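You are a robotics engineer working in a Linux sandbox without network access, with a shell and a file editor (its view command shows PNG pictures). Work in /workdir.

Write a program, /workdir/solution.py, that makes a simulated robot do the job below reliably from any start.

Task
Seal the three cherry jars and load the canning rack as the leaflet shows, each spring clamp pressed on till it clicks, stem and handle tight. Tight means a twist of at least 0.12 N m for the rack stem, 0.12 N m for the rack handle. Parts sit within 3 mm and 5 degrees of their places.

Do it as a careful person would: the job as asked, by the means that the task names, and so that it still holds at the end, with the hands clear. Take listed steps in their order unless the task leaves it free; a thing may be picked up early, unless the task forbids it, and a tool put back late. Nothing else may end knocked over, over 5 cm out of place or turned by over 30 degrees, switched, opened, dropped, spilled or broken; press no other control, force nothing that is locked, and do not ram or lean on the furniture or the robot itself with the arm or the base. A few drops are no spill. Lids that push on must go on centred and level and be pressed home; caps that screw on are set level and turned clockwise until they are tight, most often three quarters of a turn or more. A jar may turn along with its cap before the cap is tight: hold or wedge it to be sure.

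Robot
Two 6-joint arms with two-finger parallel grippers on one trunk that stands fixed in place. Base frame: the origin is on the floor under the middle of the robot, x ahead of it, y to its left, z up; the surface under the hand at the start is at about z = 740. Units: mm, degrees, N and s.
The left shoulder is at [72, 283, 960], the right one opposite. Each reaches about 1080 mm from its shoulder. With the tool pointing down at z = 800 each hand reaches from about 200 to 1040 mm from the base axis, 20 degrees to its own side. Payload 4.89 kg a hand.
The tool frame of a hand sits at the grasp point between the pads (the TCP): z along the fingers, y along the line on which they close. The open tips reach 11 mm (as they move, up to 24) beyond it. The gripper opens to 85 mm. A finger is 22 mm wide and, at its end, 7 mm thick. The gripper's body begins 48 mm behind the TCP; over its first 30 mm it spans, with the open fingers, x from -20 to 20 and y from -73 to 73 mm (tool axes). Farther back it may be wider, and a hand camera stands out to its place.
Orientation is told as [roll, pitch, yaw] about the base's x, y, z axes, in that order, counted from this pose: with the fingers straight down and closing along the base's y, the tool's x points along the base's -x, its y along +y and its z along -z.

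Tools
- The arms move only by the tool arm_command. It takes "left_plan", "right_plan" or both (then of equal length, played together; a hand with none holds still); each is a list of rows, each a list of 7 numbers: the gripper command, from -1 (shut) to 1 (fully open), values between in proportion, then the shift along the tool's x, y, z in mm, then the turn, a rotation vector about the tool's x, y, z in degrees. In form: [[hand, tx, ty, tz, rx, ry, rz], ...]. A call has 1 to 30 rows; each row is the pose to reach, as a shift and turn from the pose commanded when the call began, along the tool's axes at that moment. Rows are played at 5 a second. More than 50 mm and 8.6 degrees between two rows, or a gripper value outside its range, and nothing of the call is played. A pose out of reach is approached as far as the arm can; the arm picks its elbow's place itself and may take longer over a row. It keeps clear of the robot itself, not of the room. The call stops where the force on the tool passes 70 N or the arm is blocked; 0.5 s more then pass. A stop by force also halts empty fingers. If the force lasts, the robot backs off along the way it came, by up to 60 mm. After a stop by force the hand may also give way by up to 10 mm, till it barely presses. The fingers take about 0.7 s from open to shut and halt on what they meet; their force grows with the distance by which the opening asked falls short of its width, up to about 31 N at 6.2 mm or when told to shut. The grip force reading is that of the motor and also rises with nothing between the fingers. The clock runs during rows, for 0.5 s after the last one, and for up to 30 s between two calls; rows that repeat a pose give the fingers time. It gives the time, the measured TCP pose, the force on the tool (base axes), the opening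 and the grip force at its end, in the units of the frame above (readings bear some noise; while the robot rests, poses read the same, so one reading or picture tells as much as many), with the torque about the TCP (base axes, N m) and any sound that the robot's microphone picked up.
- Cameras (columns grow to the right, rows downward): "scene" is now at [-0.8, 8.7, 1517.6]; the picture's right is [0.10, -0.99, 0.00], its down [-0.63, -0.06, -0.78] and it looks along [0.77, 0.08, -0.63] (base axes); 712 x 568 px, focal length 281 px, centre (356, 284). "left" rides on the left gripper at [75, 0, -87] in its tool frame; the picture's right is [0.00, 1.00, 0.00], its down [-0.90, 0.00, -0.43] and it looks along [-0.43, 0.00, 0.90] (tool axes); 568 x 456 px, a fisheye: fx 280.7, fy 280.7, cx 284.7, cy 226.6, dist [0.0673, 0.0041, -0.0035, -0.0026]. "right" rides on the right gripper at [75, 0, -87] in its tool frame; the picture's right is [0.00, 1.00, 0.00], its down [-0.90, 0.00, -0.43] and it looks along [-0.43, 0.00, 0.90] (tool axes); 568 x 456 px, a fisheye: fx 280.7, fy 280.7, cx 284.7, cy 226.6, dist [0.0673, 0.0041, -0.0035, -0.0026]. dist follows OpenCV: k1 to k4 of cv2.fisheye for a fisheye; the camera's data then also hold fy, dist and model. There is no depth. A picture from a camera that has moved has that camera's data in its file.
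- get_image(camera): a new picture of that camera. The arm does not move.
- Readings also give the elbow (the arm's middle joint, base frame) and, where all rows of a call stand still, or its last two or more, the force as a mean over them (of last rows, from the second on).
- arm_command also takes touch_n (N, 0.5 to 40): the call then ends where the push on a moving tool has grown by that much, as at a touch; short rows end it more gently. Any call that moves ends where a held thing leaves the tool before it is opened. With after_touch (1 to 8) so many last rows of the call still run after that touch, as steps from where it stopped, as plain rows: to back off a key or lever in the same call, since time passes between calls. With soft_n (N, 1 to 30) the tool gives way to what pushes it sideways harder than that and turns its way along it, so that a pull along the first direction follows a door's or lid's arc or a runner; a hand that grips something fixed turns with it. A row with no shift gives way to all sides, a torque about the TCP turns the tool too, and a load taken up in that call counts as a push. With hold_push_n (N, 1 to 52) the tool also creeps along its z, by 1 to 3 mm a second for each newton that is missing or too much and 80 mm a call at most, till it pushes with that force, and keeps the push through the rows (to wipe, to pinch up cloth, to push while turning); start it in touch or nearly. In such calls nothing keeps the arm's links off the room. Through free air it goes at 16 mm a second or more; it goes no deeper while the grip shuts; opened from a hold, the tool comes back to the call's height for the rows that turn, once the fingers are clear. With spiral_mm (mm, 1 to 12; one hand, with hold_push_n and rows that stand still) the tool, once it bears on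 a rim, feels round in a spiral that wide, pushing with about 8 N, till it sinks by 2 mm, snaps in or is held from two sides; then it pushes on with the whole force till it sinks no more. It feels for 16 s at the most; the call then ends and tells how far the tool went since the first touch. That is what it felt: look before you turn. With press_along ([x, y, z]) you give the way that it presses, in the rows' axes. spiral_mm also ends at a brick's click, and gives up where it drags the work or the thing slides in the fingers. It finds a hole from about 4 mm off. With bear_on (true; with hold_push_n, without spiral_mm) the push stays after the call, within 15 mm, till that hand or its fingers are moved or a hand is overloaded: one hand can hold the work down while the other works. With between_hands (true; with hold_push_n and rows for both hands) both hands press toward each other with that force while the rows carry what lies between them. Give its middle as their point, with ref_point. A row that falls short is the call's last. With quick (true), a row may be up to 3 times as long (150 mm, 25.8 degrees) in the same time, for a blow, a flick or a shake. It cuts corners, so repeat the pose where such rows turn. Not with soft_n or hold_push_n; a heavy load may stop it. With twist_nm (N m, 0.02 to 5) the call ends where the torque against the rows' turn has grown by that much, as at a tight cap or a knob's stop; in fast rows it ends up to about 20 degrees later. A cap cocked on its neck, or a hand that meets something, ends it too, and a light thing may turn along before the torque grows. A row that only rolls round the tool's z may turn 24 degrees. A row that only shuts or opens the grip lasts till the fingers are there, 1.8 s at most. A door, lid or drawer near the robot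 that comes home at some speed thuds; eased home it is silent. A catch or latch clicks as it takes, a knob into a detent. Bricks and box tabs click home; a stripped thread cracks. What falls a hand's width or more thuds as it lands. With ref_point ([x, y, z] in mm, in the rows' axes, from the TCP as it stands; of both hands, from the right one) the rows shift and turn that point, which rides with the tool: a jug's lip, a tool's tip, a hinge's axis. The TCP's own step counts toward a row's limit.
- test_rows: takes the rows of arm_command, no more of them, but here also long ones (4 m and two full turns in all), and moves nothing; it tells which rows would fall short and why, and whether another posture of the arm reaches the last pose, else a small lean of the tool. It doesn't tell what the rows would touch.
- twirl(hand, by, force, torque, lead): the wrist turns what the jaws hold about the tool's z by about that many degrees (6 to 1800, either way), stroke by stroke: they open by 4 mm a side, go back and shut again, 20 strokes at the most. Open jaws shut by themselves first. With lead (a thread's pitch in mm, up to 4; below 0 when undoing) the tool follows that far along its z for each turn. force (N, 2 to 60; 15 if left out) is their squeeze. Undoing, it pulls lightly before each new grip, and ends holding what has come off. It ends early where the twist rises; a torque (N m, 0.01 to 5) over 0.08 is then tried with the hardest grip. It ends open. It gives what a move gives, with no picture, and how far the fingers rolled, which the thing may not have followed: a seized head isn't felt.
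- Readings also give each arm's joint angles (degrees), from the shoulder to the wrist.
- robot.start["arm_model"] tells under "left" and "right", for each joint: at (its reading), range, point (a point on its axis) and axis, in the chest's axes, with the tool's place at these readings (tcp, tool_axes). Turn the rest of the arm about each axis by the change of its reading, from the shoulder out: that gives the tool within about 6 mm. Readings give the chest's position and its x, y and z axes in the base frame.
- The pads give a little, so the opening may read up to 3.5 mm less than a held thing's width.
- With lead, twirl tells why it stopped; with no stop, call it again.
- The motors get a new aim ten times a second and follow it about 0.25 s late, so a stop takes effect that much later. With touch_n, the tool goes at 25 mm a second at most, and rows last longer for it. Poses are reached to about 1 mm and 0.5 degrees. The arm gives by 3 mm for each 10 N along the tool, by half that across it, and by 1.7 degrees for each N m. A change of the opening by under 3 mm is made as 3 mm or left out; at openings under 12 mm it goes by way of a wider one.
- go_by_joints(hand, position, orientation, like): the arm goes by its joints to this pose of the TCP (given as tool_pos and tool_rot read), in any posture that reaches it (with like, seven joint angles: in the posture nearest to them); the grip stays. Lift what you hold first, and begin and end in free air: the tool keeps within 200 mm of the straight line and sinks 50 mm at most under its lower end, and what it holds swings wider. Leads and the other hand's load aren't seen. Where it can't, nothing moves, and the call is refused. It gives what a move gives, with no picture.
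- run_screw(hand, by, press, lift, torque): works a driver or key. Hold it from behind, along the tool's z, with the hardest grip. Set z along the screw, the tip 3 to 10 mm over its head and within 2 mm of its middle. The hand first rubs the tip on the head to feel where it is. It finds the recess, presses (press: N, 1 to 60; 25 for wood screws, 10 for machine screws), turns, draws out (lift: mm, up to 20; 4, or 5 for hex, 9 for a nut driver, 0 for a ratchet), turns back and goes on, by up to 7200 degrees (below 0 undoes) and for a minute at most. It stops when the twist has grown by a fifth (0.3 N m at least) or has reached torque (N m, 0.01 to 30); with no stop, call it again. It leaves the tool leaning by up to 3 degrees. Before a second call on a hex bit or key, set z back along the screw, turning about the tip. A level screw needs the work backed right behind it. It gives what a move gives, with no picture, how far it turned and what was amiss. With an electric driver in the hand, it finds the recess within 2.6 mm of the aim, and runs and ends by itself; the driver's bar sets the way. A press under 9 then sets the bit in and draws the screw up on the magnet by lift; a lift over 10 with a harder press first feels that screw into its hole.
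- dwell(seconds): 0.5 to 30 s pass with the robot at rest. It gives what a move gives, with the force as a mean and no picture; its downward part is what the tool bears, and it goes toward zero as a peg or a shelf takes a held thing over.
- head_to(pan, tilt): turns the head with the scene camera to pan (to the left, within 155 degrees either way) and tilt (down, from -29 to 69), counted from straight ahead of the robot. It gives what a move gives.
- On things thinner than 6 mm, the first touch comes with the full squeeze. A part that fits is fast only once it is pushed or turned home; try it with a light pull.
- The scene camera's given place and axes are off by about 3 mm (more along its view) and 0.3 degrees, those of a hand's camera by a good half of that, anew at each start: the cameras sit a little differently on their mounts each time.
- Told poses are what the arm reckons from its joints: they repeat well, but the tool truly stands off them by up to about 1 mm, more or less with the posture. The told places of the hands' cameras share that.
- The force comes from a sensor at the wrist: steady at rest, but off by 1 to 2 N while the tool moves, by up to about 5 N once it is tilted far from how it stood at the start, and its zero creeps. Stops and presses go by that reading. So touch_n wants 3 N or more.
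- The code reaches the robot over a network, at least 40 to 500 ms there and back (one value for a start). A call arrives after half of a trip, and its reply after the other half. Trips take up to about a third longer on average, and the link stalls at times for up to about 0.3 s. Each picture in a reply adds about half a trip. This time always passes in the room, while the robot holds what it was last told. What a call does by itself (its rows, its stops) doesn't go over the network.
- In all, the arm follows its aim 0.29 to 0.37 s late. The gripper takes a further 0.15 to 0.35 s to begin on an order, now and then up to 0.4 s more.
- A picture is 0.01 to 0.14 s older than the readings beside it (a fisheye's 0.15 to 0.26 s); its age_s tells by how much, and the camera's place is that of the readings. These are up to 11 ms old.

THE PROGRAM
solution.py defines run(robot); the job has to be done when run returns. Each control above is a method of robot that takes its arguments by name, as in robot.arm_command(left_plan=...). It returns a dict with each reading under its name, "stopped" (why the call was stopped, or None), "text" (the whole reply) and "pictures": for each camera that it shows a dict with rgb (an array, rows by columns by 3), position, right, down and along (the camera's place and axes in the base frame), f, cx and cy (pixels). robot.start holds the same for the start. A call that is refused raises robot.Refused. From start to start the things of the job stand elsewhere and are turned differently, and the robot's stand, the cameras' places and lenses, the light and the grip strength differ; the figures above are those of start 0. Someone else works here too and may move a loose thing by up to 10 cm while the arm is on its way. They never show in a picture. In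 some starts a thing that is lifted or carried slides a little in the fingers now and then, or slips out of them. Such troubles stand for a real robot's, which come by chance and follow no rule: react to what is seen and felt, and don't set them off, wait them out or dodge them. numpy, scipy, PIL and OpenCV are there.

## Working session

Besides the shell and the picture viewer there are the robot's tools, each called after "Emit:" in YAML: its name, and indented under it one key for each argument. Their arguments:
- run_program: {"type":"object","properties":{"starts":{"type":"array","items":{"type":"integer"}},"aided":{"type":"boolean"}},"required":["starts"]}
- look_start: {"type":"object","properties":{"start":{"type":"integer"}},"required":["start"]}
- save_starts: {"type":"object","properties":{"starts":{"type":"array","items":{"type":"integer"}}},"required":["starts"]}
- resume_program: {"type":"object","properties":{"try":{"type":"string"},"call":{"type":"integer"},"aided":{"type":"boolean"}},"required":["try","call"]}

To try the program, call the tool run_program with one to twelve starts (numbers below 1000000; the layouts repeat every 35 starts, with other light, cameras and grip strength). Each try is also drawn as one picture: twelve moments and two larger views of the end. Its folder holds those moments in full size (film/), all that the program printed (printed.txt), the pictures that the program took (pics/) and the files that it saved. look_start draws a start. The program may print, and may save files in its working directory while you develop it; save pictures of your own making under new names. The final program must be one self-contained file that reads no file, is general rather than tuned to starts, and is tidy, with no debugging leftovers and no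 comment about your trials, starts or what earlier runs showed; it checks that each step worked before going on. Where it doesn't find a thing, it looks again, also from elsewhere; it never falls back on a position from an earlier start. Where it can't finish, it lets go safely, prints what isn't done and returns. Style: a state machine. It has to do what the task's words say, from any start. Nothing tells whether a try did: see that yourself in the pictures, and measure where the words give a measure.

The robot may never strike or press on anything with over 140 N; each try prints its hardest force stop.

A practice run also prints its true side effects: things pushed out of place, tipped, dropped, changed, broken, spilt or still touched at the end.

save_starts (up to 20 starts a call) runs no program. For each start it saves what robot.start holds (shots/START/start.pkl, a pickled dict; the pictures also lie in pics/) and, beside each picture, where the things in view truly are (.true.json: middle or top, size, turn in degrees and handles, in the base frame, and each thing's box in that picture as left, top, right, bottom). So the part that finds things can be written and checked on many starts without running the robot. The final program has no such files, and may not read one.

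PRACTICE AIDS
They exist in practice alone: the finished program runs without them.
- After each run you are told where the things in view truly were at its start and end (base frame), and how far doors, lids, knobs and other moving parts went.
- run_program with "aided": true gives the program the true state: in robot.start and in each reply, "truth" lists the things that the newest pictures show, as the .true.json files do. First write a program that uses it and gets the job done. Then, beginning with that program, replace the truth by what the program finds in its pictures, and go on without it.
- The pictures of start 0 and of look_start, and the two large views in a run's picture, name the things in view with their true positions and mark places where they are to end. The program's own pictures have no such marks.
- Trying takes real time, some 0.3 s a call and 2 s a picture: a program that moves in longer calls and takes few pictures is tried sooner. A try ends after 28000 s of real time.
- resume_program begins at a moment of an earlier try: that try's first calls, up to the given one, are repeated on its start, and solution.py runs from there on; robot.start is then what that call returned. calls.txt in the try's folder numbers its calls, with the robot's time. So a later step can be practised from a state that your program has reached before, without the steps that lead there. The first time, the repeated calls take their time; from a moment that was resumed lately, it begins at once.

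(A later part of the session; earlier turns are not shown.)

```bash
cd /workdir; cat src/70_bench.py
```

```text
# --------------------------------------------------------------------------- looking and handling

STOCK = {'left': {JAR: 3, RING: 3, LID: 3}, 'right': {WHEEL: 1, HANDLE: 1, STEM: 1, CLAMP: 3}}
SWEEPS = (250, 0, 0), (200, 50, -50), (200, -20, 60)    # the camera's distance, and a shift of the views
HOVER, BESIDE_RACK = 65, 180
SHUT = Hold((0, 0, 0), 0, (), gap=0)


class Bench:
    """What is known of the things on the table, and the moves that look at them and handle them."""

    def __init__(self, robot):
        self.arms = self.left, self.right = Arm(robot, 'left'), Arm(robot, 'right')
        self.active = None
        self.boards, self.rack = [], None
        self.loose = []         # parts that are not in their places
        self.mounted = []       # parts in their places, in the rack's frame
        self.sweeps, self.rounds = Counter(), 0
        self.misgrips = Counter()
        self.blocked = []       # places where something was in the way of putting a part down

    # ---- what stands where

    def on_rack(self, kind=None):
        return [part.carried_by(self.rack.p, self.rack.R) for part in self.mounted if kind in (None, part.kind)]

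    def note_mounted(self, part):
        """Notes a part as being on the rack, in place of what was known of it."""
        part = part.within(self.rack.p, self.rack.R)
        same = [k for k, other in enumerate(self.mounted) if other.kind is part.kind and apart(other.p, part.p) < 25]
        if same:
            self.mounted[same[0]] = part
        else:
            self.mounted.append(part)

    def note_unmounted(self, part):
        part = part.within(self.rack.p, self.rack.R)
        self.mounted = [other for other in self.mounted if other.kind is not part.kind or apart(other.p, part.p) > 25]

    def forget(self, arm, thing):
        """Counts a part as missing, so that it is looked for anew, first of all where it was."""
        same = [other for other in self.loose if other.kind is thing.kind]
        self.loose.remove(min(same, key=lambda other: apart(other.middle, thing.middle)))
        arm.lost = thing.middle

    def missing(self, arm, kind):
        """How many parts of a kind are not accounted for."""
        return STOCK[arm.side][kind] - sum(thing.kind is kind for thing in self.mounted + self.loose)

    def relief(self, without=None):
        things = self.loose + ([self.rack] + self.on_rack() if self.rack else [])
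        carried = {arm.load.kind for arm in self.arms if arm.load} & {RACK}
        things = [thing for thing in things if thing is not without and thing.kind not in carried]
        return Relief(things, self.boards, TABLE if self.boards else TALLEST)

    def ground(self):
        return Ground(self.boards, [self.rack] + self.on_rack())

    def free_place(self, candidates, radius):
        """The first of some places on the bare table with enough room round it, or else the roomiest."""
        taken = np.vstack([thing.place(thing.kind.skin) for thing in self.loose + self.boards + [self.rack]
                           if thing is not self.rack or radius < 100] + self.blocked)
        return max(candidates, key=lambda place: min(radius, np.linalg.norm((taken - place)[:, :2], axis=1).min()))

    def spare_place(self, arm):
        """A place in front of an arm's board where a part can be put down and taken anew."""
        board = self.boards[arm is self.right]
        return self.free_place([board.p + vec(-x, y * arm.sign, 0) for x in (255, 290) for y in (0, 60, 120, -50)], 99)

    # ---- moving

    def use(self, arm):
        """Makes room for an arm by parking the other."""
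        for other in self.arms:
            if other is not arm and self.active is not arm:
                self.park(other)
        self.active = arm

    def park(self, arm):
        self.travel(arm, vec(420, 460 * arm.sign, 1000), tool_axes(0))

    def travel(self, arm, p, R, rest=0):
        """Goes to a pose, or as near over it as is free, high enough to clear all on the way.

        A load stays as low as it can; an empty hand also allows for things having been shifted.
        """
        relief = self.relief()
        poses = [(arm.p, arm.R)] + arm.line((arm.p, arm.R), (p, R), 15)
        far = not arm.load and (apart(arm.p, p) > 15 or angle_apart(arm.R, R) > 20)
        shiftable = [thing for thing in self.loose
                     if far and thing.kind is not STEM and any(apart(thing.p, q) < 220 for q, _ in poses)]
        floor = max([BOARD_TOP] + [thing.place(thing.kind.skin)[:, 2].max() for thing in shiftable]) + 10
        lowest, level = 0, 0
        for q, Q in poses:
            points = carried_points(arm, q, Q)
            lowest = q[2] + 14 - relief.headroom(points, 14)
            level = max(level, lowest, q[2] + floor - points[:, 2].min())
        p = at_height(p, max(p[2], lowest))
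        if level > arm.p[2] + 2:
            arm.move(arm.within_reach(at_height(arm.p, level), arm.R))
        if level > p[2] + 2:
            arm.move(arm.within_reach(at_height(p, level), R), R)
        arm.move(p, R, rest=rest)

    def set_jaws(self, arm, width):
        """Opens or shuts an empty hand, which first goes up if the fingers could meet something."""
        if arm.width != width:
            swept = np.vstack([carried_points(arm, arm.p, arm.R, opening) for opening in np.linspace(arm.opening, width, 4)])
            rise = 10 - self.relief().headroom(swept, 10)
            if rise > 2:
                arm.move(arm.within_reach(arm.p + rise * Z, arm.R))
            arm.jaws(width)

    def come_to_rack(self, arm, p, R):
        """Carries the load to the rack's side and up to a pose's height. Tells whether the rack is still in its place."""
        if apart(arm.p, self.rack.p) < BESIDE_RACK - 40:
            return True
        inward = unit(at_height(self.rack.p - arm.p, 0))
        beside = self.rack.p - BESIDE_RACK * inward
        turned = (turn(Z, angle) @ R for angle in sorted(range(-180, 180, 10), key=abs))
        q = at_height(beside, p[2])
        R = next((Q for Q in turned if in_view(q, Q, self.rack.p - 60 * inward) and arm.reaches(q, Q, 6)), R)
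        self.travel(arm, at_height(beside, arm.p[2]), R)
        arm.move(at_height(beside, max(p[2], arm.p[2])), rest=2)
        return shows_rack(arm.picture(), self.rack)

    # ---- looking

    def look(self, arm, point, distance=170, yaw=None):
        self.use(arm)
        self.travel(arm, *view_pose(arm, point, self.relief(), distance, yaw), rest=2)
        return arm.picture()

    def sweep(self, arm):
        """Pictures of an arm's side of the table, taken from other places each time."""
        distance, ahead, outward = SWEEPS[self.sweeps[arm] % len(SWEEPS)]
        self.sweeps[arm] += 1
        self.use(arm)
        self.set_jaws(arm, OPEN)
        xs = 470, 590, 710, 830, 930
        outer, inner = (470, 250) if arm is self.left else (-290, -70)
        points = [vec(x, outer, TABLE) for x in xs] + [vec(x, inner, TABLE) for x in xs[::-1]]
        return [self.look(arm, point + vec(ahead, outward * arm.sign, 0), distance, 0) for point in points]

    def look_round(self, arm, point, radius, count, distance):
        """Pictures from round about a point, taken from other places each time."""
        self.use(arm)
        self.set_jaws(arm, OPEN)
        self.rounds += 1
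        return [self.look(arm, point + offset, distance) for offset in circle(radius, 0, count, 37 * self.rounds)]

    def side_of(self, arm):
        x, y, _ = self.boards[arm is self.right].p
        ys = sorted((y + 280 * arm.sign, y - 400 * arm.sign))
        return vec(x - 370, ys[0]), vec(x + 275, ys[1])

    def take_stock(self, pictures):
        """Finds the parts on one arm's side."""
        arm = pictures[0].arm
        for kind, count in STOCK[arm.side].items():
            found = find(kind, count, pictures, self.ground(), self.loose + [self.rack], self.side_of(arm))
            self.loose += [thing for thing in found[:count] if thing.score > 1]

    def search(self, arm, kind):
        """Looks for missing parts: where one was lost, over the arm's side of the table, and round the rack."""
        distance = 200 if kind in (RING, LID, CLAMP) else 250
        lost, arm.lost = arm.lost, None
        if lost is not None:
            lost = at_height(lost, TABLE)
            self.pick_out(kind, self.look_round(arm, lost, 55, 4, distance), (lost - 170, lost + 170))
        if self.missing(arm, kind):
            self.pick_out(kind, self.sweep(arm), self.side_of(arm))
        if self.missing(arm, kind):
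            self.pick_out(kind, self.look_round(arm, self.rack.p, 110, 6, distance + 20), (self.rack.p - 330, self.rack.p + 330))

    def pick_out(self, kind, pictures, area):
        """Notes those missing parts that the pictures show and two closer looks bear out."""
        arm = pictures[0].arm
        count = self.missing(arm, kind)
        for thing in find(kind, count, pictures, self.ground(), self.loose + self.on_rack(kind), area)[:count + 2]:
            if self.missing(arm, kind):
                self.loose.append(thing)
                closer = [self.look_closely(arm, thing), self.look_closely(arm, thing, 45 * arm.R[:, 1])]
                seen = self.look_anew(thing, closer)
                if seen is None or seen.score < 1:
                    self.loose.pop()

    def follow_rack(self, pictures, guess=None):
        """Brings the rack's pose up to date, and tells whether the pictures allowed that."""
        rack = fit_rack(pictures, guess or self.rack)
        if rack:
            self.rack = posed(RACK, at_height(rack.p, PLATE_TOP), self.rack.yaw + wrap(rack.yaw - self.rack.yaw, 120))
        return rack is not None

    def locate_rack(self, arm):
        """Finds the rack where it last was, or else round about. Returns the pictures that show it."""
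        pictures = [self.look(arm, self.rack.p, 210)]
        if self.follow_rack(pictures):
            return pictures
        for offsets in ([], [(-70, 0), (70, 0)], [(0, -90), (0, 90)]):
            pictures += [self.look(arm, self.rack.p + vec(x, y, 0), 280) for x, y in offsets]
            if self.follow_rack(pictures, spot_rack(pictures, self.rack.p - 240, self.rack.p + 240)):
                return pictures
        raise Failed('the rack is not to be seen')

    def calibrate(self, arm):
        """Finds how a hand's camera sits on its mount, from views of the rack's holes."""
        self.locate_rack(arm)
        views = (-150, 170), (-80, 200), (0, 150), (70, 200), (140, 160)
        pictures = [self.look(arm, self.rack.p + 25 * heading(2 * yaw), distance, yaw) for yaw, distance in views]
        if not fit_rack(pictures, self.rack, calibrate=True):
            raise Failed(f'the {arm.side} camera does not make out the rack')

    def inspect(self, arm, kind, skip):
        """Looks closely at a part of a kind, skipping some of the handiest, and searches anew if it is gone."""
        for _ in range(3):
            known = [thing for thing in self.loose if thing.kind is kind]
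            if not known:
                break
            known.sort(key=lambda thing: apart(thing.p, self.rack.p) + 200 * (thing.p[0] > self.boards[0].p[0] - 220))
            thing = known[0 if apart(known[0].middle, self.rack.p) < 150 and skip < 3 else skip % len(known)]
            pictures = [self.look_closely(arm, thing)]
            seen = self.look_anew(thing, pictures)
            if seen:
                return seen, pictures
            self.forget(arm, thing)
            self.search(arm, kind)
        raise Failed(f'no {kind.name} is to be found')

    def look_closely(self, arm, thing, aside=0.0):
        self.use(arm)
        self.set_jaws(arm, OPEN)
        return self.look(arm, thing.middle + aside, 190 if thing.kind in (JAR, STEM, WHEEL) else 160)

    def look_anew(self, thing, pictures):
        """Brings a loose thing's pose up to date. None if the newest picture does not show it there."""
        ground = self.ground()
        seen = max(refit(thing, pictures, ground, 8), examine(thing, pictures, ground), key=score_of)
        if agreement(seen, pictures[-1:]) < 0.85:
            return None
        self.loose[self.loose.index(thing)] = seen
        return seen

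    # ---- taking and putting down

    def plan(self, arm, thing, goals, lean):
        """A grip that brings a thing to one of the goals, or else nearer to that: upright, or to where there is room.

        Returns the grip, and the thing's own direction that is then to point up on the table (None for the goals).
        """
        relief = self.relief(without=thing)
        options = grips(arm, thing, relief)
        if thing.tilt < 4 or thing.kind in (STEM, RING):
            for grip in options:
                if grip.hold.mounts and lean_at(grip.load, goals[0]) <= lean and best_goal(arm, grip.load, grip.hold, goals, relief):
                    return grip, None
        place = self.spare_place(arm)
        detour = 60 if thing.middle[0] > place[0] + 60 else 1000    # a part that lies in the open gains nothing by one
        ways = [(grip, up) for grip in options for up in sideways(grip.load) + [Z] * (thing.kind is not STEM)]
        leans = [angle_between(grip.load.R @ up, -Z) for grip, up in ways]
        costs = [grip.cost + 25 * self.misgrips[grip.hold] + detour * (up is not Z) for grip, up in ways]
        for k in np.argsort(np.add(costs, np.divide(leans, 2))):
            grip, up = ways[k]
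            if leans[k] < 58 and best_goal(arm, grip.load, grip.hold, stood_on(grip.load, place, up), relief):
                return grip, up
        raise Failed(f'there is no room to take the {thing.kind.name}')

    def fetch(self, arm, kind, goals, lean, skip):
        """Takes a part so that it can go to one of the goals, putting it down and taking it anew if need be."""
        for _ in range(6):
            thing, pictures = self.inspect(arm, kind, skip)
            skip = 0
            between_jars = apart(thing.middle, self.rack.p) < 125 and thing.middle[2] < PLATE_TOP + 30
            if between_jars and not grips(arm, thing, self.relief(without=thing)):
                self.drag_out(arm, thing)
                continue
            try:
                up = self.take(arm, thing, pictures, goals, lean)
            finally:
                self.forget(arm, thing)
            if up is None:
                return
            self.put_aside(arm, up)
        raise Failed(f'the {kind.name} cannot be taken the right way')

    def take(self, arm, thing, pictures, goals, lean):
        """Hovers over a thing until a new picture leaves the plan as it is, and takes it. Returns the plan's direction."""
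        name = thing.kind.name
        grip, up = self.plan(arm, thing, goals, lean)
        for _ in range(3):
            self.hover(arm, grip)
            pictures.append(arm.picture())
            thing = self.look_anew(thing, pictures) or self.look_anew(thing, pictures + [self.look_closely(arm, thing)])
            if thing is None:
                raise Failed(f'the {name} is no longer where it was')
            last, (grip, up) = grip, self.plan(arm, thing, goals, lean)
            if grip.hold is last.hold and apart(grip.p, last.p) < 8 and angle_apart(grip.R, last.R) < 20:
                break
        try:
            self.grasp(arm, grip)
        except Failed:
            self.misgrips[grip.hold] += 1
            raise
        return up

    def drag_out(self, arm, thing):
        """Draws a part out from between the jars, under the tips of the shut fingers."""
        relief, skin = self.relief(without=thing), thing.place(thing.kind.skin)
        outward = unit(at_height(thing.middle - self.rack.p, 0))
        spots = sorted(skin, key=lambda spot: 0.15 * apart(spot, thing.middle + 8 * outward) - spot[2])[:120:4]
        turns = [tool_axes(bearing(outward) + yaw, lean, bearing(-outward)) for lean in (22, 30, 14, 38) for yaw in (0, 180)]
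        poses = ((spot - 11 * unit(R[:, 0] * -R[2, 0]) - tip_reach(0) * R[:, 2], R) for spot in spots for R in turns)
        p, R = next((pose for pose in poses if relief.room(arm, *pose, SHUT)), (None, None))
        if p is None:
            raise Failed(f'there is no room to reach the {thing.kind.name}')
        way = outward * max(25, 112 - apart(thing.middle, self.rack.p))
        self.set_jaws(arm, 0)
        self.travel(arm, p + HOVER * Z, R)
        if arm.feel_down(p + 10 * Z, R, 5, 5) or not arm.feel_down(p - 6 * Z, R):
            raise Failed(f'the fingers do not find the {thing.kind.name}')
        arm.play([(share * way @ R, np.zeros(3)) for share in np.arange(1, 21) / 20], hold_push_n=5)
        arm.move(arm.p + HOVER * Z, step=12)
        self.loose[self.loose.index(thing)] = thing.moved(way)

    def hover(self, arm, grip):
        self.set_jaws(arm, grip.hold.opening)
        self.travel(arm, grip.p + HOVER * Z, grip.R, rest=2)

    def grasp(self, arm, grip):
        """Comes straight down on a grip, shuts the fingers and lifts the thing off."""
        thing = grip.load.carried_by(grip.p, grip.R)
        name = thing.kind.name
        self.hover(arm, grip)
        if arm.feel_down(grip.p + 12 * Z, grip.R, 5, 5):
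            raise Failed(f'the fingers met something on their way to the {name}')
        outward = unit(at_height(grip.p - thing.middle, 0))
        for shift in (0, 0.8, 1.6) if thing.kind is RING else (0,):     # a ring's tab hardly stands out from the rails
            p = grip.p + shift * outward
            arm.line_up(at_height(p, arm.p[2]), grip.R, 0.3 if shift else 0.5)
            if not arm.feel_down(p - grip.further * Z, grip.R, 2, 3.5) or arm.p[2] < p[2] + 2:
                break
            arm.move(arm.p + 6 * Z)
        else:
            raise Failed(f'the fingers met something beside the {name}')
        arm.jaws(0)
        if not max(1, grip.hold.width - 4.5) < arm.opening < grip.hold.width + 5:
            raise Failed(f'the fingers did not close on the {name}')
        arm.load, arm.hold = thing.within(arm.p, arm.R), grip.hold
        arm.load.p[1] = grip.load.p[1]
        arm.move(arm.p + 30 * Z, step=6)

    def touch_down(self, arm, goals):
        """Brings the load down toward one of some poses on the table until it or a fingertip touches."""
        relief, name = self.relief(), arm.load.kind.name
        raised = ([goal.moved(rise * Z) for goal in goals] for rise in (0, 3, 8))
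        goal = next(filter(None, (best_goal(arm, arm.load, arm.hold, poses, relief) for poses in raised)), None)
        if goal is None:
            raise Failed(f'there is no room to put the {name} down')
        p, R = tool_for(arm.load, goal)
        early = 10 + SLIDES.get(arm.load.kind, 0)
        self.travel(arm, p + (early + 10) * Z, R)
        if arm.feel_down(p + early * Z, R, 5, 5) or not arm.feel_down(p - 12 * Z, R, 2, 3.5):
            self.blocked.append(goal.middle)
            raise Failed(f'the {name} does not meet the table where it should')
        return goal

    def put_aside(self, arm, up):
        """Puts the load down with this direction of its own pointing up; an upright stem goes back into its socket."""
        place = self.boards[1].place(SOCKET_AT) if arm.load.kind is STEM and up is Z else self.spare_place(arm)
        goal = self.touch_down(arm, stood_on(arm.load, place, up))
        self.release(arm)
        self.loose.append(goal)

    def measure_stem(self, arm):
        """Finds how the stem hangs in the fingers: how low by touching the table, and how slanted by a picture."""
        goal = self.touch_down(arm, stood_on(arm.load, self.spare_place(arm), Z))
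        stem = Thing(STEM, at_height(goal.p, TABLE), goal.R).within(arm.p, arm.R)
        arm.move(arm.p + 25 * Z, step=10, rest=2)
        stem, pictures, closing = stem.carried_by(arm.p, arm.R), [arm.picture()], arm.R[:, 1]
        axes = np.column_stack([np.cross(closing, Z), closing, Z])
        seen = max((fit(stem.moved(shift * axes[:, 0], turn(closing, slant)), pictures, (4, 0.3, 0.1, 1, 6, 1), 8, axes)
                    for shift in (-6, 0, 6) for slant in (-20, -10, 0, 10, 20)), key=score_of)
        arm.load = seen.within(arm.p, arm.R)

    def release(self, arm):
        arm.jaws(arm.hold.opening)
        arm.move(arm.p + 20 * Z, step=10)
        arm.move(arm.p + (HOVER - 20) * Z, rest=2)


def sideways(load):
    """A load's own directions that may point up when it is put on its side; a lid so that it then topples upright."""
    across = Y if load.kind is CLAMP else unit(np.cross(Z, load.R[1]))
    ups = [unit(way + 0.33 * Z) if load.kind is LID else way for way in (across, -across)]
    return [] if load.kind in (RING, WHEEL) else ups
```

```bash
cd /workdir; cat src/80_job.py
```

```text
# --------------------------------------------------------------------------- the job

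class State(Enum):
    SURVEY = 'finding the things on the table'
    RACK = 'setting the rack within reach'
    CAMERAS = 'checking the cameras'
    STEM = 'setting the stem on the rack'
    STEM_TIGHT = 'screwing the stem tight'
    JARS = 'seating the jars'
    RINGS = 'laying the rings on'
    LIDS = 'putting the lids on'
    CLAMP = 'setting the clamps on'
    CLICK = 'pressing the clamps home'
    WHEEL = 'putting the wheel on'
    HANDLE = 'setting the handle on'
    HANDLE_TIGHT = 'screwing the handle tight'
    CHECK = 'checking the loaded rack'
    DONE = 'done'
    REVIEW = 'looking the rack over after a mishap'


@dataclass
class Fitting:
    """How a part goes into its place."""
    height: float       # of its foot over the rack's plate as it is let go
    rim: float          # how much higher it stops when it misses
    yaws: range         # how it may be turned on the rack
    peg: bool = False   # whether it must be felt to go onto a thread, rather than finding its own way
    lean: float = 21    # how far the hand may lean


FITTINGS = {STEM: Fitting(10.5, 6.5, range(0, 360, 20), peg=True, lean=56),
            JAR: Fitting(0, 11.5, range(0, 360, 15)),
            RING: Fitting(66, 7.5, range(1)),
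            LID: Fitting(68, 6, range(0, 360, 15)),
            CLAMP: Fitting(57, 21, range(90, 360, 180)),
            WHEEL: Fitting(91.5, 21.5, range(30, 360, 60), peg=True),
            HANDLE: Fitting(108, 5, range(0, 360, 20), peg=True, lean=1)}
SCREWED_HEIGHTS = {STEM: 5, HANDLE: 103.5}
# Where a part that meets a rim is tried next: along the pads, and across them.
FEELING_ROUND = 1.15 * np.array([(0, 0), (1, 0), (-1, 0), (0, 1), (0, -1), (2, 0), (-2, 0), (1, 1), (-1, -1), (1, -1),
                                 (-1, 1), (3, 0), (-3, 0), (0, 2), (0, -2), (2, 1), (-2, -1), (2, -1), (-2, 1)])
LOADING = {State.JARS: (JAR, 3), State.RINGS: (RING, 3), State.LIDS: (LID, 3), State.CLAMP: (CLAMP, 3),
           State.WHEEL: (WHEEL, 1), State.HANDLE: (HANDLE, 1)}
COVERS = {RING: LID, LID: CLAMP, WHEEL: HANDLE}     # parts that lie loose until another holds them down
TIGHT = 0.25    # N m
TRIES = 6       # for each single step


class Job:
    """The state machine: each state does one step, checks it, and names the state that follows."""

    def __init__(self, robot):
        self.robot, self.bench = robot, Bench(robot)
        self.state, self.failures = State.SURVEY, Counter()
        self.clamps_home = self.clicks_before = 0
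        self.steps = {State.SURVEY: self.survey, State.RACK: self.bring_rack, State.CAMERAS: self.check_cameras,
                      State.STEM: self.set_stem, State.STEM_TIGHT: self.screw_stem, State.JARS: self.seat_jar,
                      State.RINGS: self.lay_ring, State.LIDS: self.put_lid, State.CLAMP: self.set_clamp,
                      State.CLICK: self.press_clamp, State.WHEEL: self.put_wheel, State.HANDLE: self.set_handle,
                      State.HANDLE_TIGHT: self.screw_handle, State.CHECK: self.check, State.REVIEW: self.review}

    def run(self):
        while self.state is not State.DONE and self.failures[self.step] < TRIES:
            step = self.step
            if not self.attempt(self.advance):
                self.failures[step] += 1
                self.recover()
        if self.state is not State.DONE:
            states = list(State)
            first = self.next_load() if self.state is State.REVIEW else self.state
            print('Not done:', ', '.join(state.value for state in states[states.index(first):states.index(State.DONE)]))
        for arm in self.bench.arms:
            self.attempt(self.bench.park, arm)

    @property
    def step(self):
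        return self.state, len(self.bench.mounted)

    def advance(self):
        self.state = self.steps[self.state]()

    def attempt(self, action, *arguments):
        try:
            action(*arguments)
        except (Failed, self.robot.Refused) as trouble:
            print(f'While {self.state.value}: {trouble}.')
            return False
        return True

    def recover(self):
        """Puts down whatever the working hand holds, lifts the hand clear, and has the rack looked over."""
        arm = self.bench.active
        if arm and not (arm.load and arm.load.kind is not RACK and self.attempt(self.put_back, arm)):
            self.attempt(self.let_go, arm)
        if self.state in LOADING:
            self.state = State.REVIEW if self.uncovered() else self.next_load()

    def put_back(self, arm):
        arm.move(arm.p + 30 * Z, step=10)
        ups = [Z, -Z] + sideways(arm.load)
        self.bench.put_aside(arm, min(ups, key=lambda up: angle_between(arm.load.R @ up, -Z) - 15 * up[2]))

    def let_go(self, arm):
        """Lowers the load onto whatever is under it, opens the fingers if they hold anything, and goes up."""
        if arm.load:
            arm.lost = arm.held.middle
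            arm.feel_down(arm.p + (TABLE - 5 - arm.held.place(arm.load.kind.skin)[:, 2].min()) * Z, arm.R, 4, 5)
        if arm.width == 0 and arm.opening > 1:
            arm.jaws(min(OPEN, max(arm.opening + 10, 13)))
        arm.load = None
        arm.move(arm.within_reach(arm.p + 50 * Z, arm.R), step=12)

    def next_load(self):
        """The state that follows from what is on the rack."""
        counts = Counter(part.kind for part in self.bench.mounted)
        if counts[CLAMP] > self.clamps_home:
            return State.CLICK
        return next((state for state, (kind, count) in LOADING.items() if counts[kind] < count), State.HANDLE_TIGHT)

    def uncovered(self):
        """The parts on the rack that nothing holds down yet."""
        bench = self.bench
        return [part for kind, cover in COVERS.items() for part in bench.on_rack(kind)
                if all(apart(part.p, other.p) > 25 for other in bench.on_rack(cover))]

    # ---- states

    def survey(self):
        bench = self.bench
        sides = [bench.sweep(arm) for arm in (bench.right, bench.left)]
        pictures = sides[0] + sides[1]
        boards = spot_boards(pictures)
        rack = spot_rack(pictures, (450, -250), (1050, 350))
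        if not boards or not rack:
            raise Failed('the boards or the rack are not to be seen')
        bench.boards, bench.rack, bench.loose = boards, rack, []
        for side in sides:
            bench.take_stock(side)
        return State.RACK

    def bring_rack(self):
        """Sets the rack where both hands can stand upright over it, with one seat straight ahead."""
        bench = self.bench
        arm = min(bench.arms, key=lambda arm: apart(arm.base, bench.rack.p))
        bench.locate_rack(arm)
        middle = (bench.boards[0].p + bench.boards[1].p) / 2
        place = bench.free_place([middle + vec(-x, y, 0) for x in (220, 255, 290) for y in (0, -30, 30, -60, 60)], 150)
        goals = [posed(RACK, at_height(place, PLATE_TOP), yaw) for yaw in (0, 120, 240)]
        if apart(bench.rack.p, place) < 25 and abs(wrap(bench.rack.yaw, 120)) < 8:
            return State.CAMERAS
        relief = bench.relief(without=bench.rack)
        usable = (grip for grip in grips(arm, bench.rack, relief) if best_goal(arm, grip.load, grip.hold, goals, relief))
        grip = next(usable, None)
        if grip is None:
            raise Failed('there is no room to take the rack')
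        bench.hover(arm, grip)
        before = bench.rack
        if not bench.follow_rack([arm.picture()]):
            raise Failed('the rack is no longer where it was')
        grip.p += bench.rack.p - before.p
        bench.grasp(arm, grip)
        bench.rack = bench.touch_down(arm, goals)
        bench.release(arm)
        return State.RACK

    def check_cameras(self):
        for arm in self.bench.arms:
            self.bench.calibrate(arm)
        return State.STEM

    def set_stem(self):
        if not self.bench.on_rack(STEM):
            self.mount(self.bench.right, STEM)
        return State.STEM_TIGHT

    def screw_stem(self):
        return State.JARS if self.screw(self.bench.right, STEM, 60) else State.STEM

    def seat_jar(self):
        self.mount(self.bench.left, JAR)
        return self.next_load()

    def lay_ring(self):
        self.mount(self.bench.left, RING)
        return self.next_load()

    def put_lid(self):
        self.mount(self.bench.left, LID)
        return self.next_load()

    def set_clamp(self):
        self.clicks_before = self.bench.right.clicks
        self.mount(self.bench.right, CLAMP)
        return State.CLICK

    def press_clamp(self):
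        """Presses the newest clamp down with shut fingers until it clicks; one that will not is set on anew."""
        bench, arm = self.bench, self.bench.right
        if len(bench.on_rack(CLAMP)) == self.clamps_home:
            return State.CLAMP
        if arm.clicks == self.clicks_before:
            if self.failures[self.step]:
                self.confirm(arm, [], anew=self.failures[self.step] % 2 == 0)
            self.press(arm, bench.on_rack(CLAMP)[-1])
        self.clamps_home += 1
        return self.next_load()

    def put_wheel(self):
        self.mount(self.bench.right, WHEEL)
        return State.HANDLE

    def set_handle(self):
        self.mount(self.bench.right, HANDLE)
        return State.HANDLE_TIGHT

    def screw_handle(self):
        return State.CHECK if self.screw(self.bench.right, HANDLE, 36) else State.HANDLE

    def check(self):
        bench = self.bench
        pictures = bench.locate_rack(bench.right)
        wheel, = bench.on_rack(WHEEL)
        seen = fit(wheel, pictures, (1, 1, 1, 1, 1, 10), 8)
        if abs(wrap(seen.yaw - wheel.yaw, 60)) > 5:
            print('Not done: the wheel has turned along with the handle.')
        return State.DONE

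    def review(self):
        """Finds what was lost, and sees that nothing was knocked out of its place; what was, is put on anew."""
        bench, arm = self.bench, self.bench.active
        kind, _ = LOADING.get(self.next_load(), (None, 0))
        if kind in STOCK[arm.side] and bench.missing(arm, kind):
            bench.search(arm, kind)
        pictures = bench.look_round(arm, bench.rack.p, 45, 3, 250)
        if not bench.follow_rack(pictures):
            pictures = bench.locate_rack(arm)
        for part in self.uncovered():
            hidden = any(apart(part.middle, thing.middle) < 35 for thing in bench.loose)
            if not hidden and not self.sits(arm, part, pictures):
                print(f'A {part.kind.name} has been knocked out of its place.')
        return self.next_load()

    # ---- fitting parts

    def next_seat(self, kind):
        """The number of the first seat that has no part of a kind."""
        parts = self.bench.on_rack(kind)
        return next(k for k, seat in enumerate(self.bench.rack.place(SEATS)) if all(apart(part.p, seat) > 25 for part in parts))

    def goals(self, kind):
        """The poses that the next part of a kind may have: on the stem, in a seat, or on that seat's jar."""
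        bench, fitting = self.bench, FITTINGS[kind]
        seat = self.next_seat(kind)
        place = bench.rack.p if fitting.peg else bench.rack.place(SEATS[seat]) if kind is JAR else bench.on_rack(JAR)[seat].p
        outward = 120 * seat if kind is RING else 0
        return [Thing(kind, at_height(place, PLATE_TOP + fitting.height), bench.rack.R @ turn(Z, outward + yaw))
                for yaw in fitting.yaws]

    def mount(self, arm, kind):
        """Fetches a part, lowers it into its place, lets go, and sees that it sits there."""
        bench = self.bench
        if bench.missing(arm, kind):
            bench.search(arm, kind)
        pictures = bench.locate_rack(arm)
        bench.fetch(arm, kind, self.goals(kind), FITTINGS[kind].lean, self.failures[self.step])
        for tries in (5, len(FEELING_ROUND), len(FEELING_ROUND))[:3 if kind is STEM else 2]:
            goal = self.aim(arm, kind, pictures)
            if self.insert(arm, goal, tries):
                bench.release(arm)
                bench.note_mounted(goal)
                self.confirm(arm, [arm.picture()])
                return
            arm.move(arm.p + 35 * Z, step=12)
            pictures = []
            if kind is STEM:
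                bench.measure_stem(arm)
        if kind is LID:     # it looks the same either way up, but stands too high when it is upside down
            arm.load = arm.load.moved(0, turn(Y, 180))
        raise Failed(f'the {kind.name} does not go into its place')

    def aim(self, arm, kind, pictures):
        """Brings the load over its place, and returns that place as seen from there and in earlier pictures of the rack."""
        bench = self.bench
        for again in (not pictures, True):
            if again:
                pictures = bench.locate_rack(arm)
            goals = self.goals(kind)
            goal = best_goal(arm, arm.load, arm.hold, goals, bench.relief())
            if goal is None:
                raise Failed(f'there is no room to fit the {kind.name}')
            p, R = tool_for(arm.load, goal)
            p = p + (FITTINGS[kind].rim + 18) * Z
            if again or bench.come_to_rack(arm, p, R):
                bench.travel(arm, p, R, rest=2)
                pictures = pictures + [arm.picture()]
                if shows_rack(pictures[-1], bench.rack) and bench.follow_rack(pictures):
                    break
        if kind in (RING, LID, CLAMP):
            bench.note_mounted(fit(bench.on_rack(JAR)[self.next_seat(kind)], pictures, (1, 1, 0.05, 0.1, 0.1, 0.1), 4))
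        return self.goals(kind)[goals.index(goal)]

    def insert(self, arm, goal, tries):
        """Lowers the load into its place, trying a little beside where it meets a rim. Tells whether it is in.

        A part that has slid in the fingers touches early everywhere, but still least early in its place.
        """
        fitting = FITTINGS[goal.kind]
        p, R = tool_for(arm.load, goal)
        places = p + FEELING_ROUND[:tries] @ np.array([np.cross(R[:, 1], Z), R[:, 1]])
        arm.move(at_height(p, arm.p[2]), R)
        if arm.feel_down(p + (fitting.rim + 11) * Z, R, 5, 5):
            return False
        gaps = []
        for place in places:
            gaps.append(self.probe(arm, place, R, fitting.rim))
            if gaps[-1] is None or gaps[-1] < fitting.rim / 2:
                return gaps[-1] is not None
            if np.ptp(gaps) > 0.6 * fitting.rim:
                break
        if (fitting.peg or goal.kind is LID) and np.ptp(gaps) <= 0.6 * fitting.rim:
            return False
        gap = gaps[-1] if gaps[-1] < min(gaps) + 1 else self.probe(arm, places[np.argmin(gaps)], R, fitting.rim)
        return gap is not None and gap < min(gaps) + 2

    def probe(self, arm, p, R, rim):
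        """Lowers the tool onto a pose from clear above the rim. Returns how early it touched, or None if it did not."""
        if arm.p[2] < p[2] + rim + 8:
            arm.move(at_height(arm.p, min(arm.p[2] + rim + 3, p[2] + rim + 11)), step=10)
        arm.line_up(at_height(p, arm.p[2]), R)
        return arm.p[2] - p[2] if arm.feel_down(p - 5 * Z, R) else None

    def confirm(self, arm, pictures, anew=False):
        """Sees that the newest part sits in its place."""
        bench = self.bench
        pictures = pictures + [bench.look(arm, bench.on_rack()[-1].middle)]
        if not bench.follow_rack(pictures):
            pictures = bench.locate_rack(arm)
        part = bench.on_rack()[-1]
        if not self.sits(arm, part, pictures, anew):
            raise Failed(f'the {part.kind.name} does not sit right')

    def sits(self, arm, part, pictures, anew=False):
        """Whether pictures show a part in its place. One that is not, or is to be set anew, counts as loose again."""
        bench = self.bench
        spun = [part.moved(0, turn(Z, angle)) for angle in ((0, 20, 40) if part.kind is STEM else (0,))]
        seated = max((fit(guess, pictures, (1, 1, 1, 0.1, 0.1, 3), 4) for guess in spun), key=score_of)
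        askew = [part.moved(4 * Z, turn(heading(angle), 12)) for angle in range(0, 360, 90)]
        if part.kind in (RING, WHEEL):
            askew += [part.moved(0, turn(Z, angle)) for angle in (-24, -12, 12, 24)]
        seen = max((fit(guess, pictures, (5, 5, 5, 10, 10, 10), 8) for guess in [part] + askew), key=score_of)
        turned = abs(wrap(seen.yaw - part.yaw, 60 if part.kind is WHEEL else 360)) > 4 and part.kind in (RING, CLAMP, WHEEL)
        shifted_off = np.linalg.norm(seen.middle - part.middle) > 4 or seen.tilt > 7
        if max(seen.score, seated.score) < 0.85:
            arm.lost = part.middle
        elif anew or turned or shifted_off and seen.score > 1.15 * seated.score:
            bench.loose.append(seen)
        else:
            if part.kind is CLAMP:
                bench.note_mounted(part.moved(0.5 * at_height(seated.p - part.p, 0)))
            elif part.kind is STEM:
                bench.note_mounted(Thing(STEM, part.p, seated.R))
            return True
        bench.note_unmounted(part)
        return False

    def press(self, arm, clamp):
        self.bench.set_jaws(arm, 0)
        R = min((tool_axes(clamp.yaw + angle) for angle in (0, 180)), key=lambda R: abs(arm.roll(clamp.p, R)))
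        p = clamp.place(30.5 * Z) + tip_reach(0) * Z
        self.bench.travel(arm, p, R)
        arm.line_up(at_height(p, arm.p[2]), R, 0.6)
        if not arm.feel_down(p - 6 * Z, R):
            raise Failed('the fingers do not find the clamp')
        for force in (36, 51):
            if arm.clicks == self.clicks_before:
                arm.press(force)
        arm.move(arm.p + 40 * Z, step=10)
        if arm.clicks == self.clicks_before:
            raise Failed('the clamp does not click')

    def screw(self, arm, kind, period):
        """Turns a part clockwise, stroke by stroke, until it is tight. False if it is no longer in its place."""
        bench = self.bench
        if not bench.on_rack(kind):
            return False
        if self.failures[self.step]:
            self.confirm(arm, [])
        part, = bench.on_rack(kind)
        hold = kind.holds[0]
        p = part.place(vec(*hold.point)) + (tip_reach(hold.width) - hold.depths[0]) * Z
        yaw, turned = part.yaw, 0
        bench.set_jaws(arm, hold.opening)
        for stroke in range(12):
            start = min((tool_axes(yaw + angle) for angle in range(0, 360, period)),
                        key=lambda R: (arm.roll(p, R) + 166) % 360)
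            if stroke == 0:
                bench.travel(arm, p, start)
                if arm.feel_down(p, start, 4, 5):
                    raise Failed(f'the fingers met something on their way to the {kind.name}')
            else:
                arm.move(p, start)
            arm.line_up(p, start, 0.5)
            arm.jaws(0)
            if abs(arm.opening - hold.width) > 4:
                raise Failed(f'the fingers did not close on the {kind.name}')
            if kind is STEM and arm.opening > hold.width + 1.2:
                yaw += 21
            else:
                roll = arm.roll(arm.p, arm.R)
                arm.play([(np.zeros(3), angle * Z) for angle in np.linspace(0, 160 - roll, 23)[1:]],
                         hold_push_n=12, twist_nm=0.15)
                turned += arm.roll(arm.p, arm.R) - roll
                if ('torque' in arm.stopped or turned > 1700) and self.tighten(arm):
                    arm.hold = hold
                    bench.release(arm)
                    bench.note_mounted(Thing(kind, at_height(part.p, PLATE_TOP + SCREWED_HEIGHTS[kind]), part.R))
                    return True
                yaw = bearing(-arm.R[:, 0])
            arm.jaws(hold.opening)
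        raise Failed(f'the {kind.name} does not get tight')

    def tighten(self, arm):
        """Turns slowly on, pressing down so that the rack stays put. Tells whether the twist has grown tight."""
        for _ in range(12):
            arm.play([STILL] * 2 + [(np.zeros(3), 0.8 * Z)] * 3, hold_push_n=30)
            if arm.moment[2] > TIGHT:
                return True
        return False


def run(robot):
    Job(robot).run()
```

```bash
cd /workdir; cat src/30_camera.py src/40_fit.py
```

```text
# --------------------------------------------------------------------------- pictures

TABLE = 740.0
BOARD_TOP = TABLE + 8


def box(xs, ys, zs):
    return np.array([(x, y, z) for x in xs for y in ys for z in zs], float)


def finger_shapes(opening):
    """The corners of the pads and links of both fingers, in the tool's frame."""
    tip, face = tip_reach(opening), opening / 2
    pad = box((-11, 11), (face, face + 8), (tip - 38, tip))
    links = np.vstack([box((-14, 14), (face - 1, face + 31), (tip - 58, tip - 35)), box((-20, 20), (8, 68), (-80,))])
    return [shape * (1, side, 1) for shape in (pad, links) for side in (1, -1)]


class Picture:
    """A picture of a hand's fisheye camera, with the part that the gripper leaves free."""

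    def __init__(self, data, arm):
        self.arm, self.tool_p, self.tool_R = arm, arm.p, arm.R
        self.rgb = data['rgb']
        self.told_position = vec(*data['position'])
        self.told_axes = np.array([data['right'], data['down'], data['along']], float)
        self.focal = vec(data['f'], data.get('fy', data['f']))
        self.centre, self.distortion = vec(data['cx'], data['cy']), data['dist']
        self.mount(arm.lens)
        rows, columns = np.indices(self.rgb.shape[:2])
        free = ((np.hypot(columns - data['cx'], rows - data['cy']) < 305) & (rows < 380)).astype(np.uint8)
        for shape in finger_shapes(arm.opening):
            corners = self.project(arm.p + shape @ arm.R.T)
            cv2.fillConvexPoly(free, cv2.convexHull(corners.astype(np.int32)), 0)
        self.free = cv2.erode(free, np.ones((9, 9)), borderType=cv2.BORDER_CONSTANT, borderValue=0)
        self.brightness = float(np.percentile(self.rgb.max(2)[self.free > 0], 70))

    def mount(self, lens):
        """Corrects the told camera pose by a shift and a turn in the camera's own axes."""
        self.position = self.told_position + lens[:3] @ self.told_axes
        self.axes = turn(lens[3:6], 1) @ self.told_axes

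    def project(self, points):
        q = (points - self.position) @ self.axes.T
        radius = np.hypot(q[..., 0], q[..., 1]) + 1e-9
        theta = np.minimum(np.arctan2(radius, q[..., 2]), 1.5)
        k, t2 = self.distortion, theta * theta
        bent = theta * (1 + t2 * (k[0] + t2 * (k[1] + t2 * (k[2] + t2 * k[3]))))
        return self.centre + self.focal * q[..., :2] * (bent / radius)[..., None]

    def colours(self, pixels):
        """The colours at a two-dimensional array of pixel positions."""
        return cv2.remap(self.rgb.astype(np.float32), pixels.astype(np.float32), None, cv2.INTER_CUBIC).clip(0, 255)

    def shows(self, pixels):
        columns = np.clip(np.rint(pixels[..., 0]), 0, self.free.shape[1] - 1).astype(int)
        rows = np.clip(np.rint(pixels[..., 1]), 0, self.free.shape[0] - 1).astype(int)
        return self.free[rows, columns] > 0


class Map:
    """A level grid onto which pictures are projected; its rows run along x, its columns along y."""

    def __init__(self, low, high, cell):
        self.low, self.cell = vec(*low[:2]), cell
        self.shape = tuple(np.ceil((vec(*high[:2]) - self.low) / cell).astype(int))
        self.xy = self.low + np.moveaxis(np.indices(self.shape), 0, -1) * cell

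    def fuse(self, pictures, z, cue):
        """The mean of cue(top-down colours, picture) over the pictures, near and steep views counting most."""
        points = np.dstack([self.xy, np.full(self.shape, z)])
        total, weights = 0, np.full(self.shape + (1,), 0.02, np.float32)
        for picture in pictures:
            pixels = picture.project(points)
            sight = points - picture.position
            steepness = np.abs(sight[..., 2]) / np.linalg.norm(sight, axis=2)
            weight = (picture.shows(pixels) * steepness ** 6).astype(np.float32)[..., None]
            if weight.max() > 0.02:
                total = total + weight * np.atleast_3d(cue(picture.colours(pixels), picture))
                weights += weight
        return (total / weights).astype(np.float32)

    def match(self, layers, template, yaws):
        """Slides a template over the layers. Returns the best score of each cell and its yaw.

        template(yaw) gives level offsets and, for each, the layer to read.
        """
        pad = math.ceil(max(np.abs(template(yaw)[0]).max() for yaw in yaws) / self.cell) + 1
        padded = [np.pad(layers[..., k], pad) for k in range(layers.shape[2])]
        best, best_yaw = np.full(self.shape, -1e9, np.float32), np.zeros(self.shape, np.float32)
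        for yaw in yaws:
            offsets, channels = template(yaw)
            score = np.zeros(self.shape, np.float32)
            for (i, j), k in zip(np.rint(offsets[:, :2] / self.cell).astype(int) + pad, channels):
                score += padded[k][i:i + self.shape[0], j:j + self.shape[1]]
            score /= len(offsets)
            best_yaw[score > best] = yaw
            np.maximum(best, score, out=best)
        return best, best_yaw

    def peaks(self, score, spacing, floor, count):
        """The cells of the highest peaks that stand at least `spacing` apart."""
        score, found = score.copy(), []
        while len(found) < count and score.max() > floor:
            cell = np.unravel_index(score.argmax(), score.shape)
            found.append(cell)
            score[np.linalg.norm(self.xy - self.xy[cell], axis=2) < spacing] = -1e9
        return found


def ramp(value, low, high):
    return np.clip((value - low) / (high - low), 0, 1)


def log_ratio(rgb, a, b):
    return np.log((rgb[..., a] + 8) / (rgb[..., b] + 8))


def blur(image, sigma):
    return cv2.GaussianBlur(image, (0, 0), sigma)


# --------------------------------------------------------------------------- fitting shapes to edges
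#
# A cue turns colour profiles, taken across a contour from the inside outward,
# into the strength of the edge that the contour should show.

def change(profiles):
    return profiles[:, 2:-6] - profiles[:, 6:-2]


def level_of(profiles):
    return profiles.mean((1, 2))[:, None] + 25


def any_edge(rgb):
    return np.linalg.norm(change(rgb), axis=2) / level_of(rgb) / 0.13


def faint_edge(rgb):
    return any_edge(rgb) * 2.4


def dark_inside(rgb):
    return -change(rgb[..., 1]) / level_of(rgb) / 0.16


def orange_inside(rgb):
    return change(rgb[..., 0] - rgb[..., 1]) / level_of(rgb) / 0.10


def wood_inside(rgb):
    return change(rgb @ np.float32([1, -0.7, -0.3])) / level_of(rgb) / 0.02


def bright_line(rgb):
    grey = rgb @ np.float32([0.15, 0.3, 0.55])
    sides = grey[:, :-8], grey[:, 8:]
    return (grey[:, 4:-4] - 0.3 * np.minimum(*sides) - 0.7 * np.maximum(*sides)) / level_of(rgb) / 0.06


def circle(radius, z, count=36, start=0.0):
    return np.array([at_height(radius * heading(start + 360 * k / count), z) for k in range(count)])


def lathe(*profile, count=24):
    return np.vstack([circle(radius, z, count) for radius, z in profile])


def along(corners, spacing, closed=False):
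    """Evenly spaced points on a polyline, and its direction at each."""
    corners = np.vstack([corners, corners[:1]]) if closed else np.asarray(corners, float)
    legs = np.diff(corners, axis=0)
    ends = np.concatenate([[0], np.cumsum(np.linalg.norm(legs, axis=1))])
    count = max(1, round(ends[-1] / spacing))
    stations = (np.arange(count) + 0.5) * ends[-1] / count
    leg = np.searchsorted(ends, stations) - 1
    return corners[leg] + unit(legs[leg]) * (stations - ends[leg])[:, None], unit(legs[leg])


class Line:
    """A contour fixed on a part. Its inside lies to the left, as seen from above the part."""

    def __init__(self, corners, cue, closed=True, spacing=4.0, facing=None):
        self.points, self.tangents = along(corners, spacing, closed)
        self.cue, self.facing = cue, facing

    def seen_from(self, eye):
        rays = unit(self.points - eye)
        across = np.cross(rays, self.tangents) * (1 if eye[2] > self.points[0, 2] else -1)
        keep = np.linalg.norm(across, axis=1) > 0.45
        if self.facing is not None:
            keep &= (-rays @ np.atleast_2d(self.facing).T).max(1) > 0.55
        return self.points[keep], unit(across[keep])


class Outline:
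    """The silhouette of a convex solid, without the stretch that another solid covers.

    It counts only where the line of sight makes at least the angle `aslant` with the part's axis.
    """

    def __init__(self, corners, cue, spacing=4.0, hidden_by=None, aslant=0):
        self.corners, self.cue, self.spacing, self.hidden_by, self.aslant = corners, cue, spacing, hidden_by, aslant

    def seen_from(self, eye):
        middle = self.corners.mean(0)
        view = swing(middle - eye, Z + 1e-6 * X)

        def flat(points):
            q = (points - eye) @ view.T
            return (q[:, :2] / q[:, 2:] * 1000).astype(np.float32)

        hull = cv2.convexHull(flat(self.corners), returnPoints=False)[:, 0]
        points, tangents = along(self.corners[hull], self.spacing, closed=True)
        across = np.cross(unit(points - eye), tangents)
        keep = (np.linalg.norm(across, axis=1) > 0.45) & (angle_between(eye - middle, Z) >= self.aslant)
        if self.hidden_by is not None:
            cover = cv2.convexHull(flat(self.hidden_by))
            keep &= np.array([cv2.pointPolygonTest(cover, tuple(map(float, q)), True) < -3 for q in flat(points)])
        across *= np.sign(np.sum(across * (points - middle), axis=1, keepdims=True))
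        return points[keep], unit(across[keep])


@dataclass(eq=False)
class Hold:
    """A way to take a part, in the part's own frame."""
    point: tuple                # lies midway between the pads
    width: float
    depths: tuple               # how far the fingertips go below the point, best first
    across: tuple = ()          # the ways the fingers may close; none for any way round the axis
    gap: float = 7.0            # room left between each pad and the part
    lean: float = 55.0          # how far the fingers may lean
    mounts: bool = True         # whether the part can go onto the rack from this hold
    gropes: bool = False        # whether the fingers go on toward the best depth until they touch what the part lies on
    asides: tuple = (0,)        # how far off the middle the open fingers may stand, to drag the part as they shut

    @property
    def opening(self):
        return self.width + 2 * self.gap


@dataclass(eq=False)
class Kind:
    """A kind of part, described about the middle of its foot as it stands upright."""
    name: str
    contours: list
    skin: np.ndarray
    middle: np.ndarray
    holds: list = field(default_factory=list)
    least: tuple = (0.2,)       # the share of its contours that a real part shows at least: standing, and lying if that differs
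    pale: np.ndarray = None     # points at which neither red nor orange can show


@dataclass(eq=False)
class Thing:
    kind: Kind
    p: np.ndarray
    R: np.ndarray
    score: float = 0.0

    def place(self, points):
        return self.p + points @ self.R.T

    def moved(self, shift=0.0, spin=np.eye(3)):
        """A copy that is turned about its middle and shifted."""
        return Thing(self.kind, self.middle + shift + spin @ (self.p - self.middle), spin @ self.R, self.score)

    def within(self, p, R):
        """A copy that is told in the frame of a hand or of the rack."""
        return Thing(self.kind, (self.p - p) @ R, R.T @ self.R)

    def carried_by(self, p, R):
        """The reverse of within."""
        return Thing(self.kind, p + R @ self.p, R @ self.R)

    @property
    def middle(self):
        return self.place(self.kind.middle)

    @property
    def tilt(self):
        return angle_between(self.R[:, 2], Z)

    @property
    def lies(self):
        return 45 < self.tilt < 135

    @property
    def yaw(self):
        return bearing(self.R[:, 0])


def edge_candidates(thing, picture, reach):
    """For each visible contour point: its place, its outward direction, and the edges found along that."""
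    eye = (picture.position - thing.p) @ thing.R
    pixel = np.linalg.norm(eye - thing.kind.middle) / picture.focal[0]
    half = math.ceil(reach / pixel * 2) + 5
    steps = np.arange(-half, half + 1) * pixel / 2
    found = []
    for contour in thing.kind.contours:
        points, outward = contour.seen_from(eye)
        points, outward = thing.place(points), outward @ thing.R.T
        keep = picture.shows(picture.project(points))
        if not keep.any():
            continue
        points, outward = points[keep], outward[keep]
        sideways = np.cross(outward, unit(points - picture.position))[:, None] * pixel * 1.3
        line = points[:, None] + outward[:, None] * steps[:, None]
        raw = contour.cue(sum(picture.colours(picture.project(line + k * sideways)) for k in (-1, 0, 1)) / 3)
        before, here, after = raw[:, :-2], raw[:, 1:-1], raw[:, 2:]
        peak = (here > before) & (here >= after) & (here > 0) & picture.shows(picture.project(line[:, 5:-5]))
        offsets = steps[5:-5] + pixel / 4 * peak * (after - before) / np.maximum(2 * here - before - after, 1e-6)
        found.append((points, outward, offsets, peak * here ** 2 / (here ** 2 + 1)))
    if not found:
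        return None
    return (*(np.concatenate(part) for part in zip(*found)), max(0.55, 0.8 * pixel))


def agreement(thing, pictures):
    """How well the pictures show the thing's contours where they should be; a real part scores 1 or more."""
    total, count = 0.0, 10
    for picture in pictures:
        candidates = edge_candidates(thing, picture, 3)
        if candidates:
            _, _, offsets, strengths, width = candidates
            total += (strengths * np.exp(-0.5 * (offsets / width) ** 2)).max(1).sum()
            count += len(offsets)
    if thing.kind.pale is not None:
        colours = [picture.colours(picture.project(thing.place(thing.kind.pale))[None]) for picture in pictures]
        total *= max(0, 1 - 4 * np.mean(log_ratio(np.vstack(colours), 0, 1) > 0.45))
    return float(total / count / thing.kind.least[-1 if thing.lies else 0])


def fit(thing, pictures, slack, reach=8.0, axes=np.eye(3)):
    """Moves a thing until its contours lie on the pictures' edges.

    slack tells how far it may be off: three shifts and three turns, along the given axes.
    """
    start = thing
    stiffness = np.diag(1 / np.square(np.concatenate([slack[:3], np.radians(slack[3:])])))
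    for spread in (reach / 2, reach / 4, reach / 8):
        views = [view for view in (edge_candidates(thing, p, max(3, 2.2 * spread)) for p in pictures) if view]
        rows = [np.hstack([outward @ axes, np.cross(points - thing.middle, outward) @ axes])
                for points, outward, *_ in views]
        drift = np.concatenate([(thing.middle - start.middle) @ axes, np.radians(turn_vector(thing.R @ start.R.T)) @ axes])
        x = np.zeros(6)
        for sigma in np.geomspace(spread, spread / 2, 7):
            normal, pull = stiffness.copy(), -stiffness @ drift
            for jacobian, (_, _, offsets, strengths, width) in zip(rows, views):
                near = strengths * np.exp(-0.5 * ((offsets - (jacobian @ x)[:, None]) / max(sigma, width)) ** 2)
                weight = 0.35 / (width ** 2 + 0.25 * sigma ** 2) / (near.sum(1) + 0.25)
                normal += (jacobian.T * near.sum(1) * weight) @ jacobian
                pull += jacobian.T @ ((near * offsets).sum(1) * weight)
            x = np.linalg.solve(normal, pull)
        thing = thing.moved(axes @ x[:3], turn(axes @ x[3:], math.degrees(1)))
    thing.score = agreement(thing, pictures)
    return thing
```

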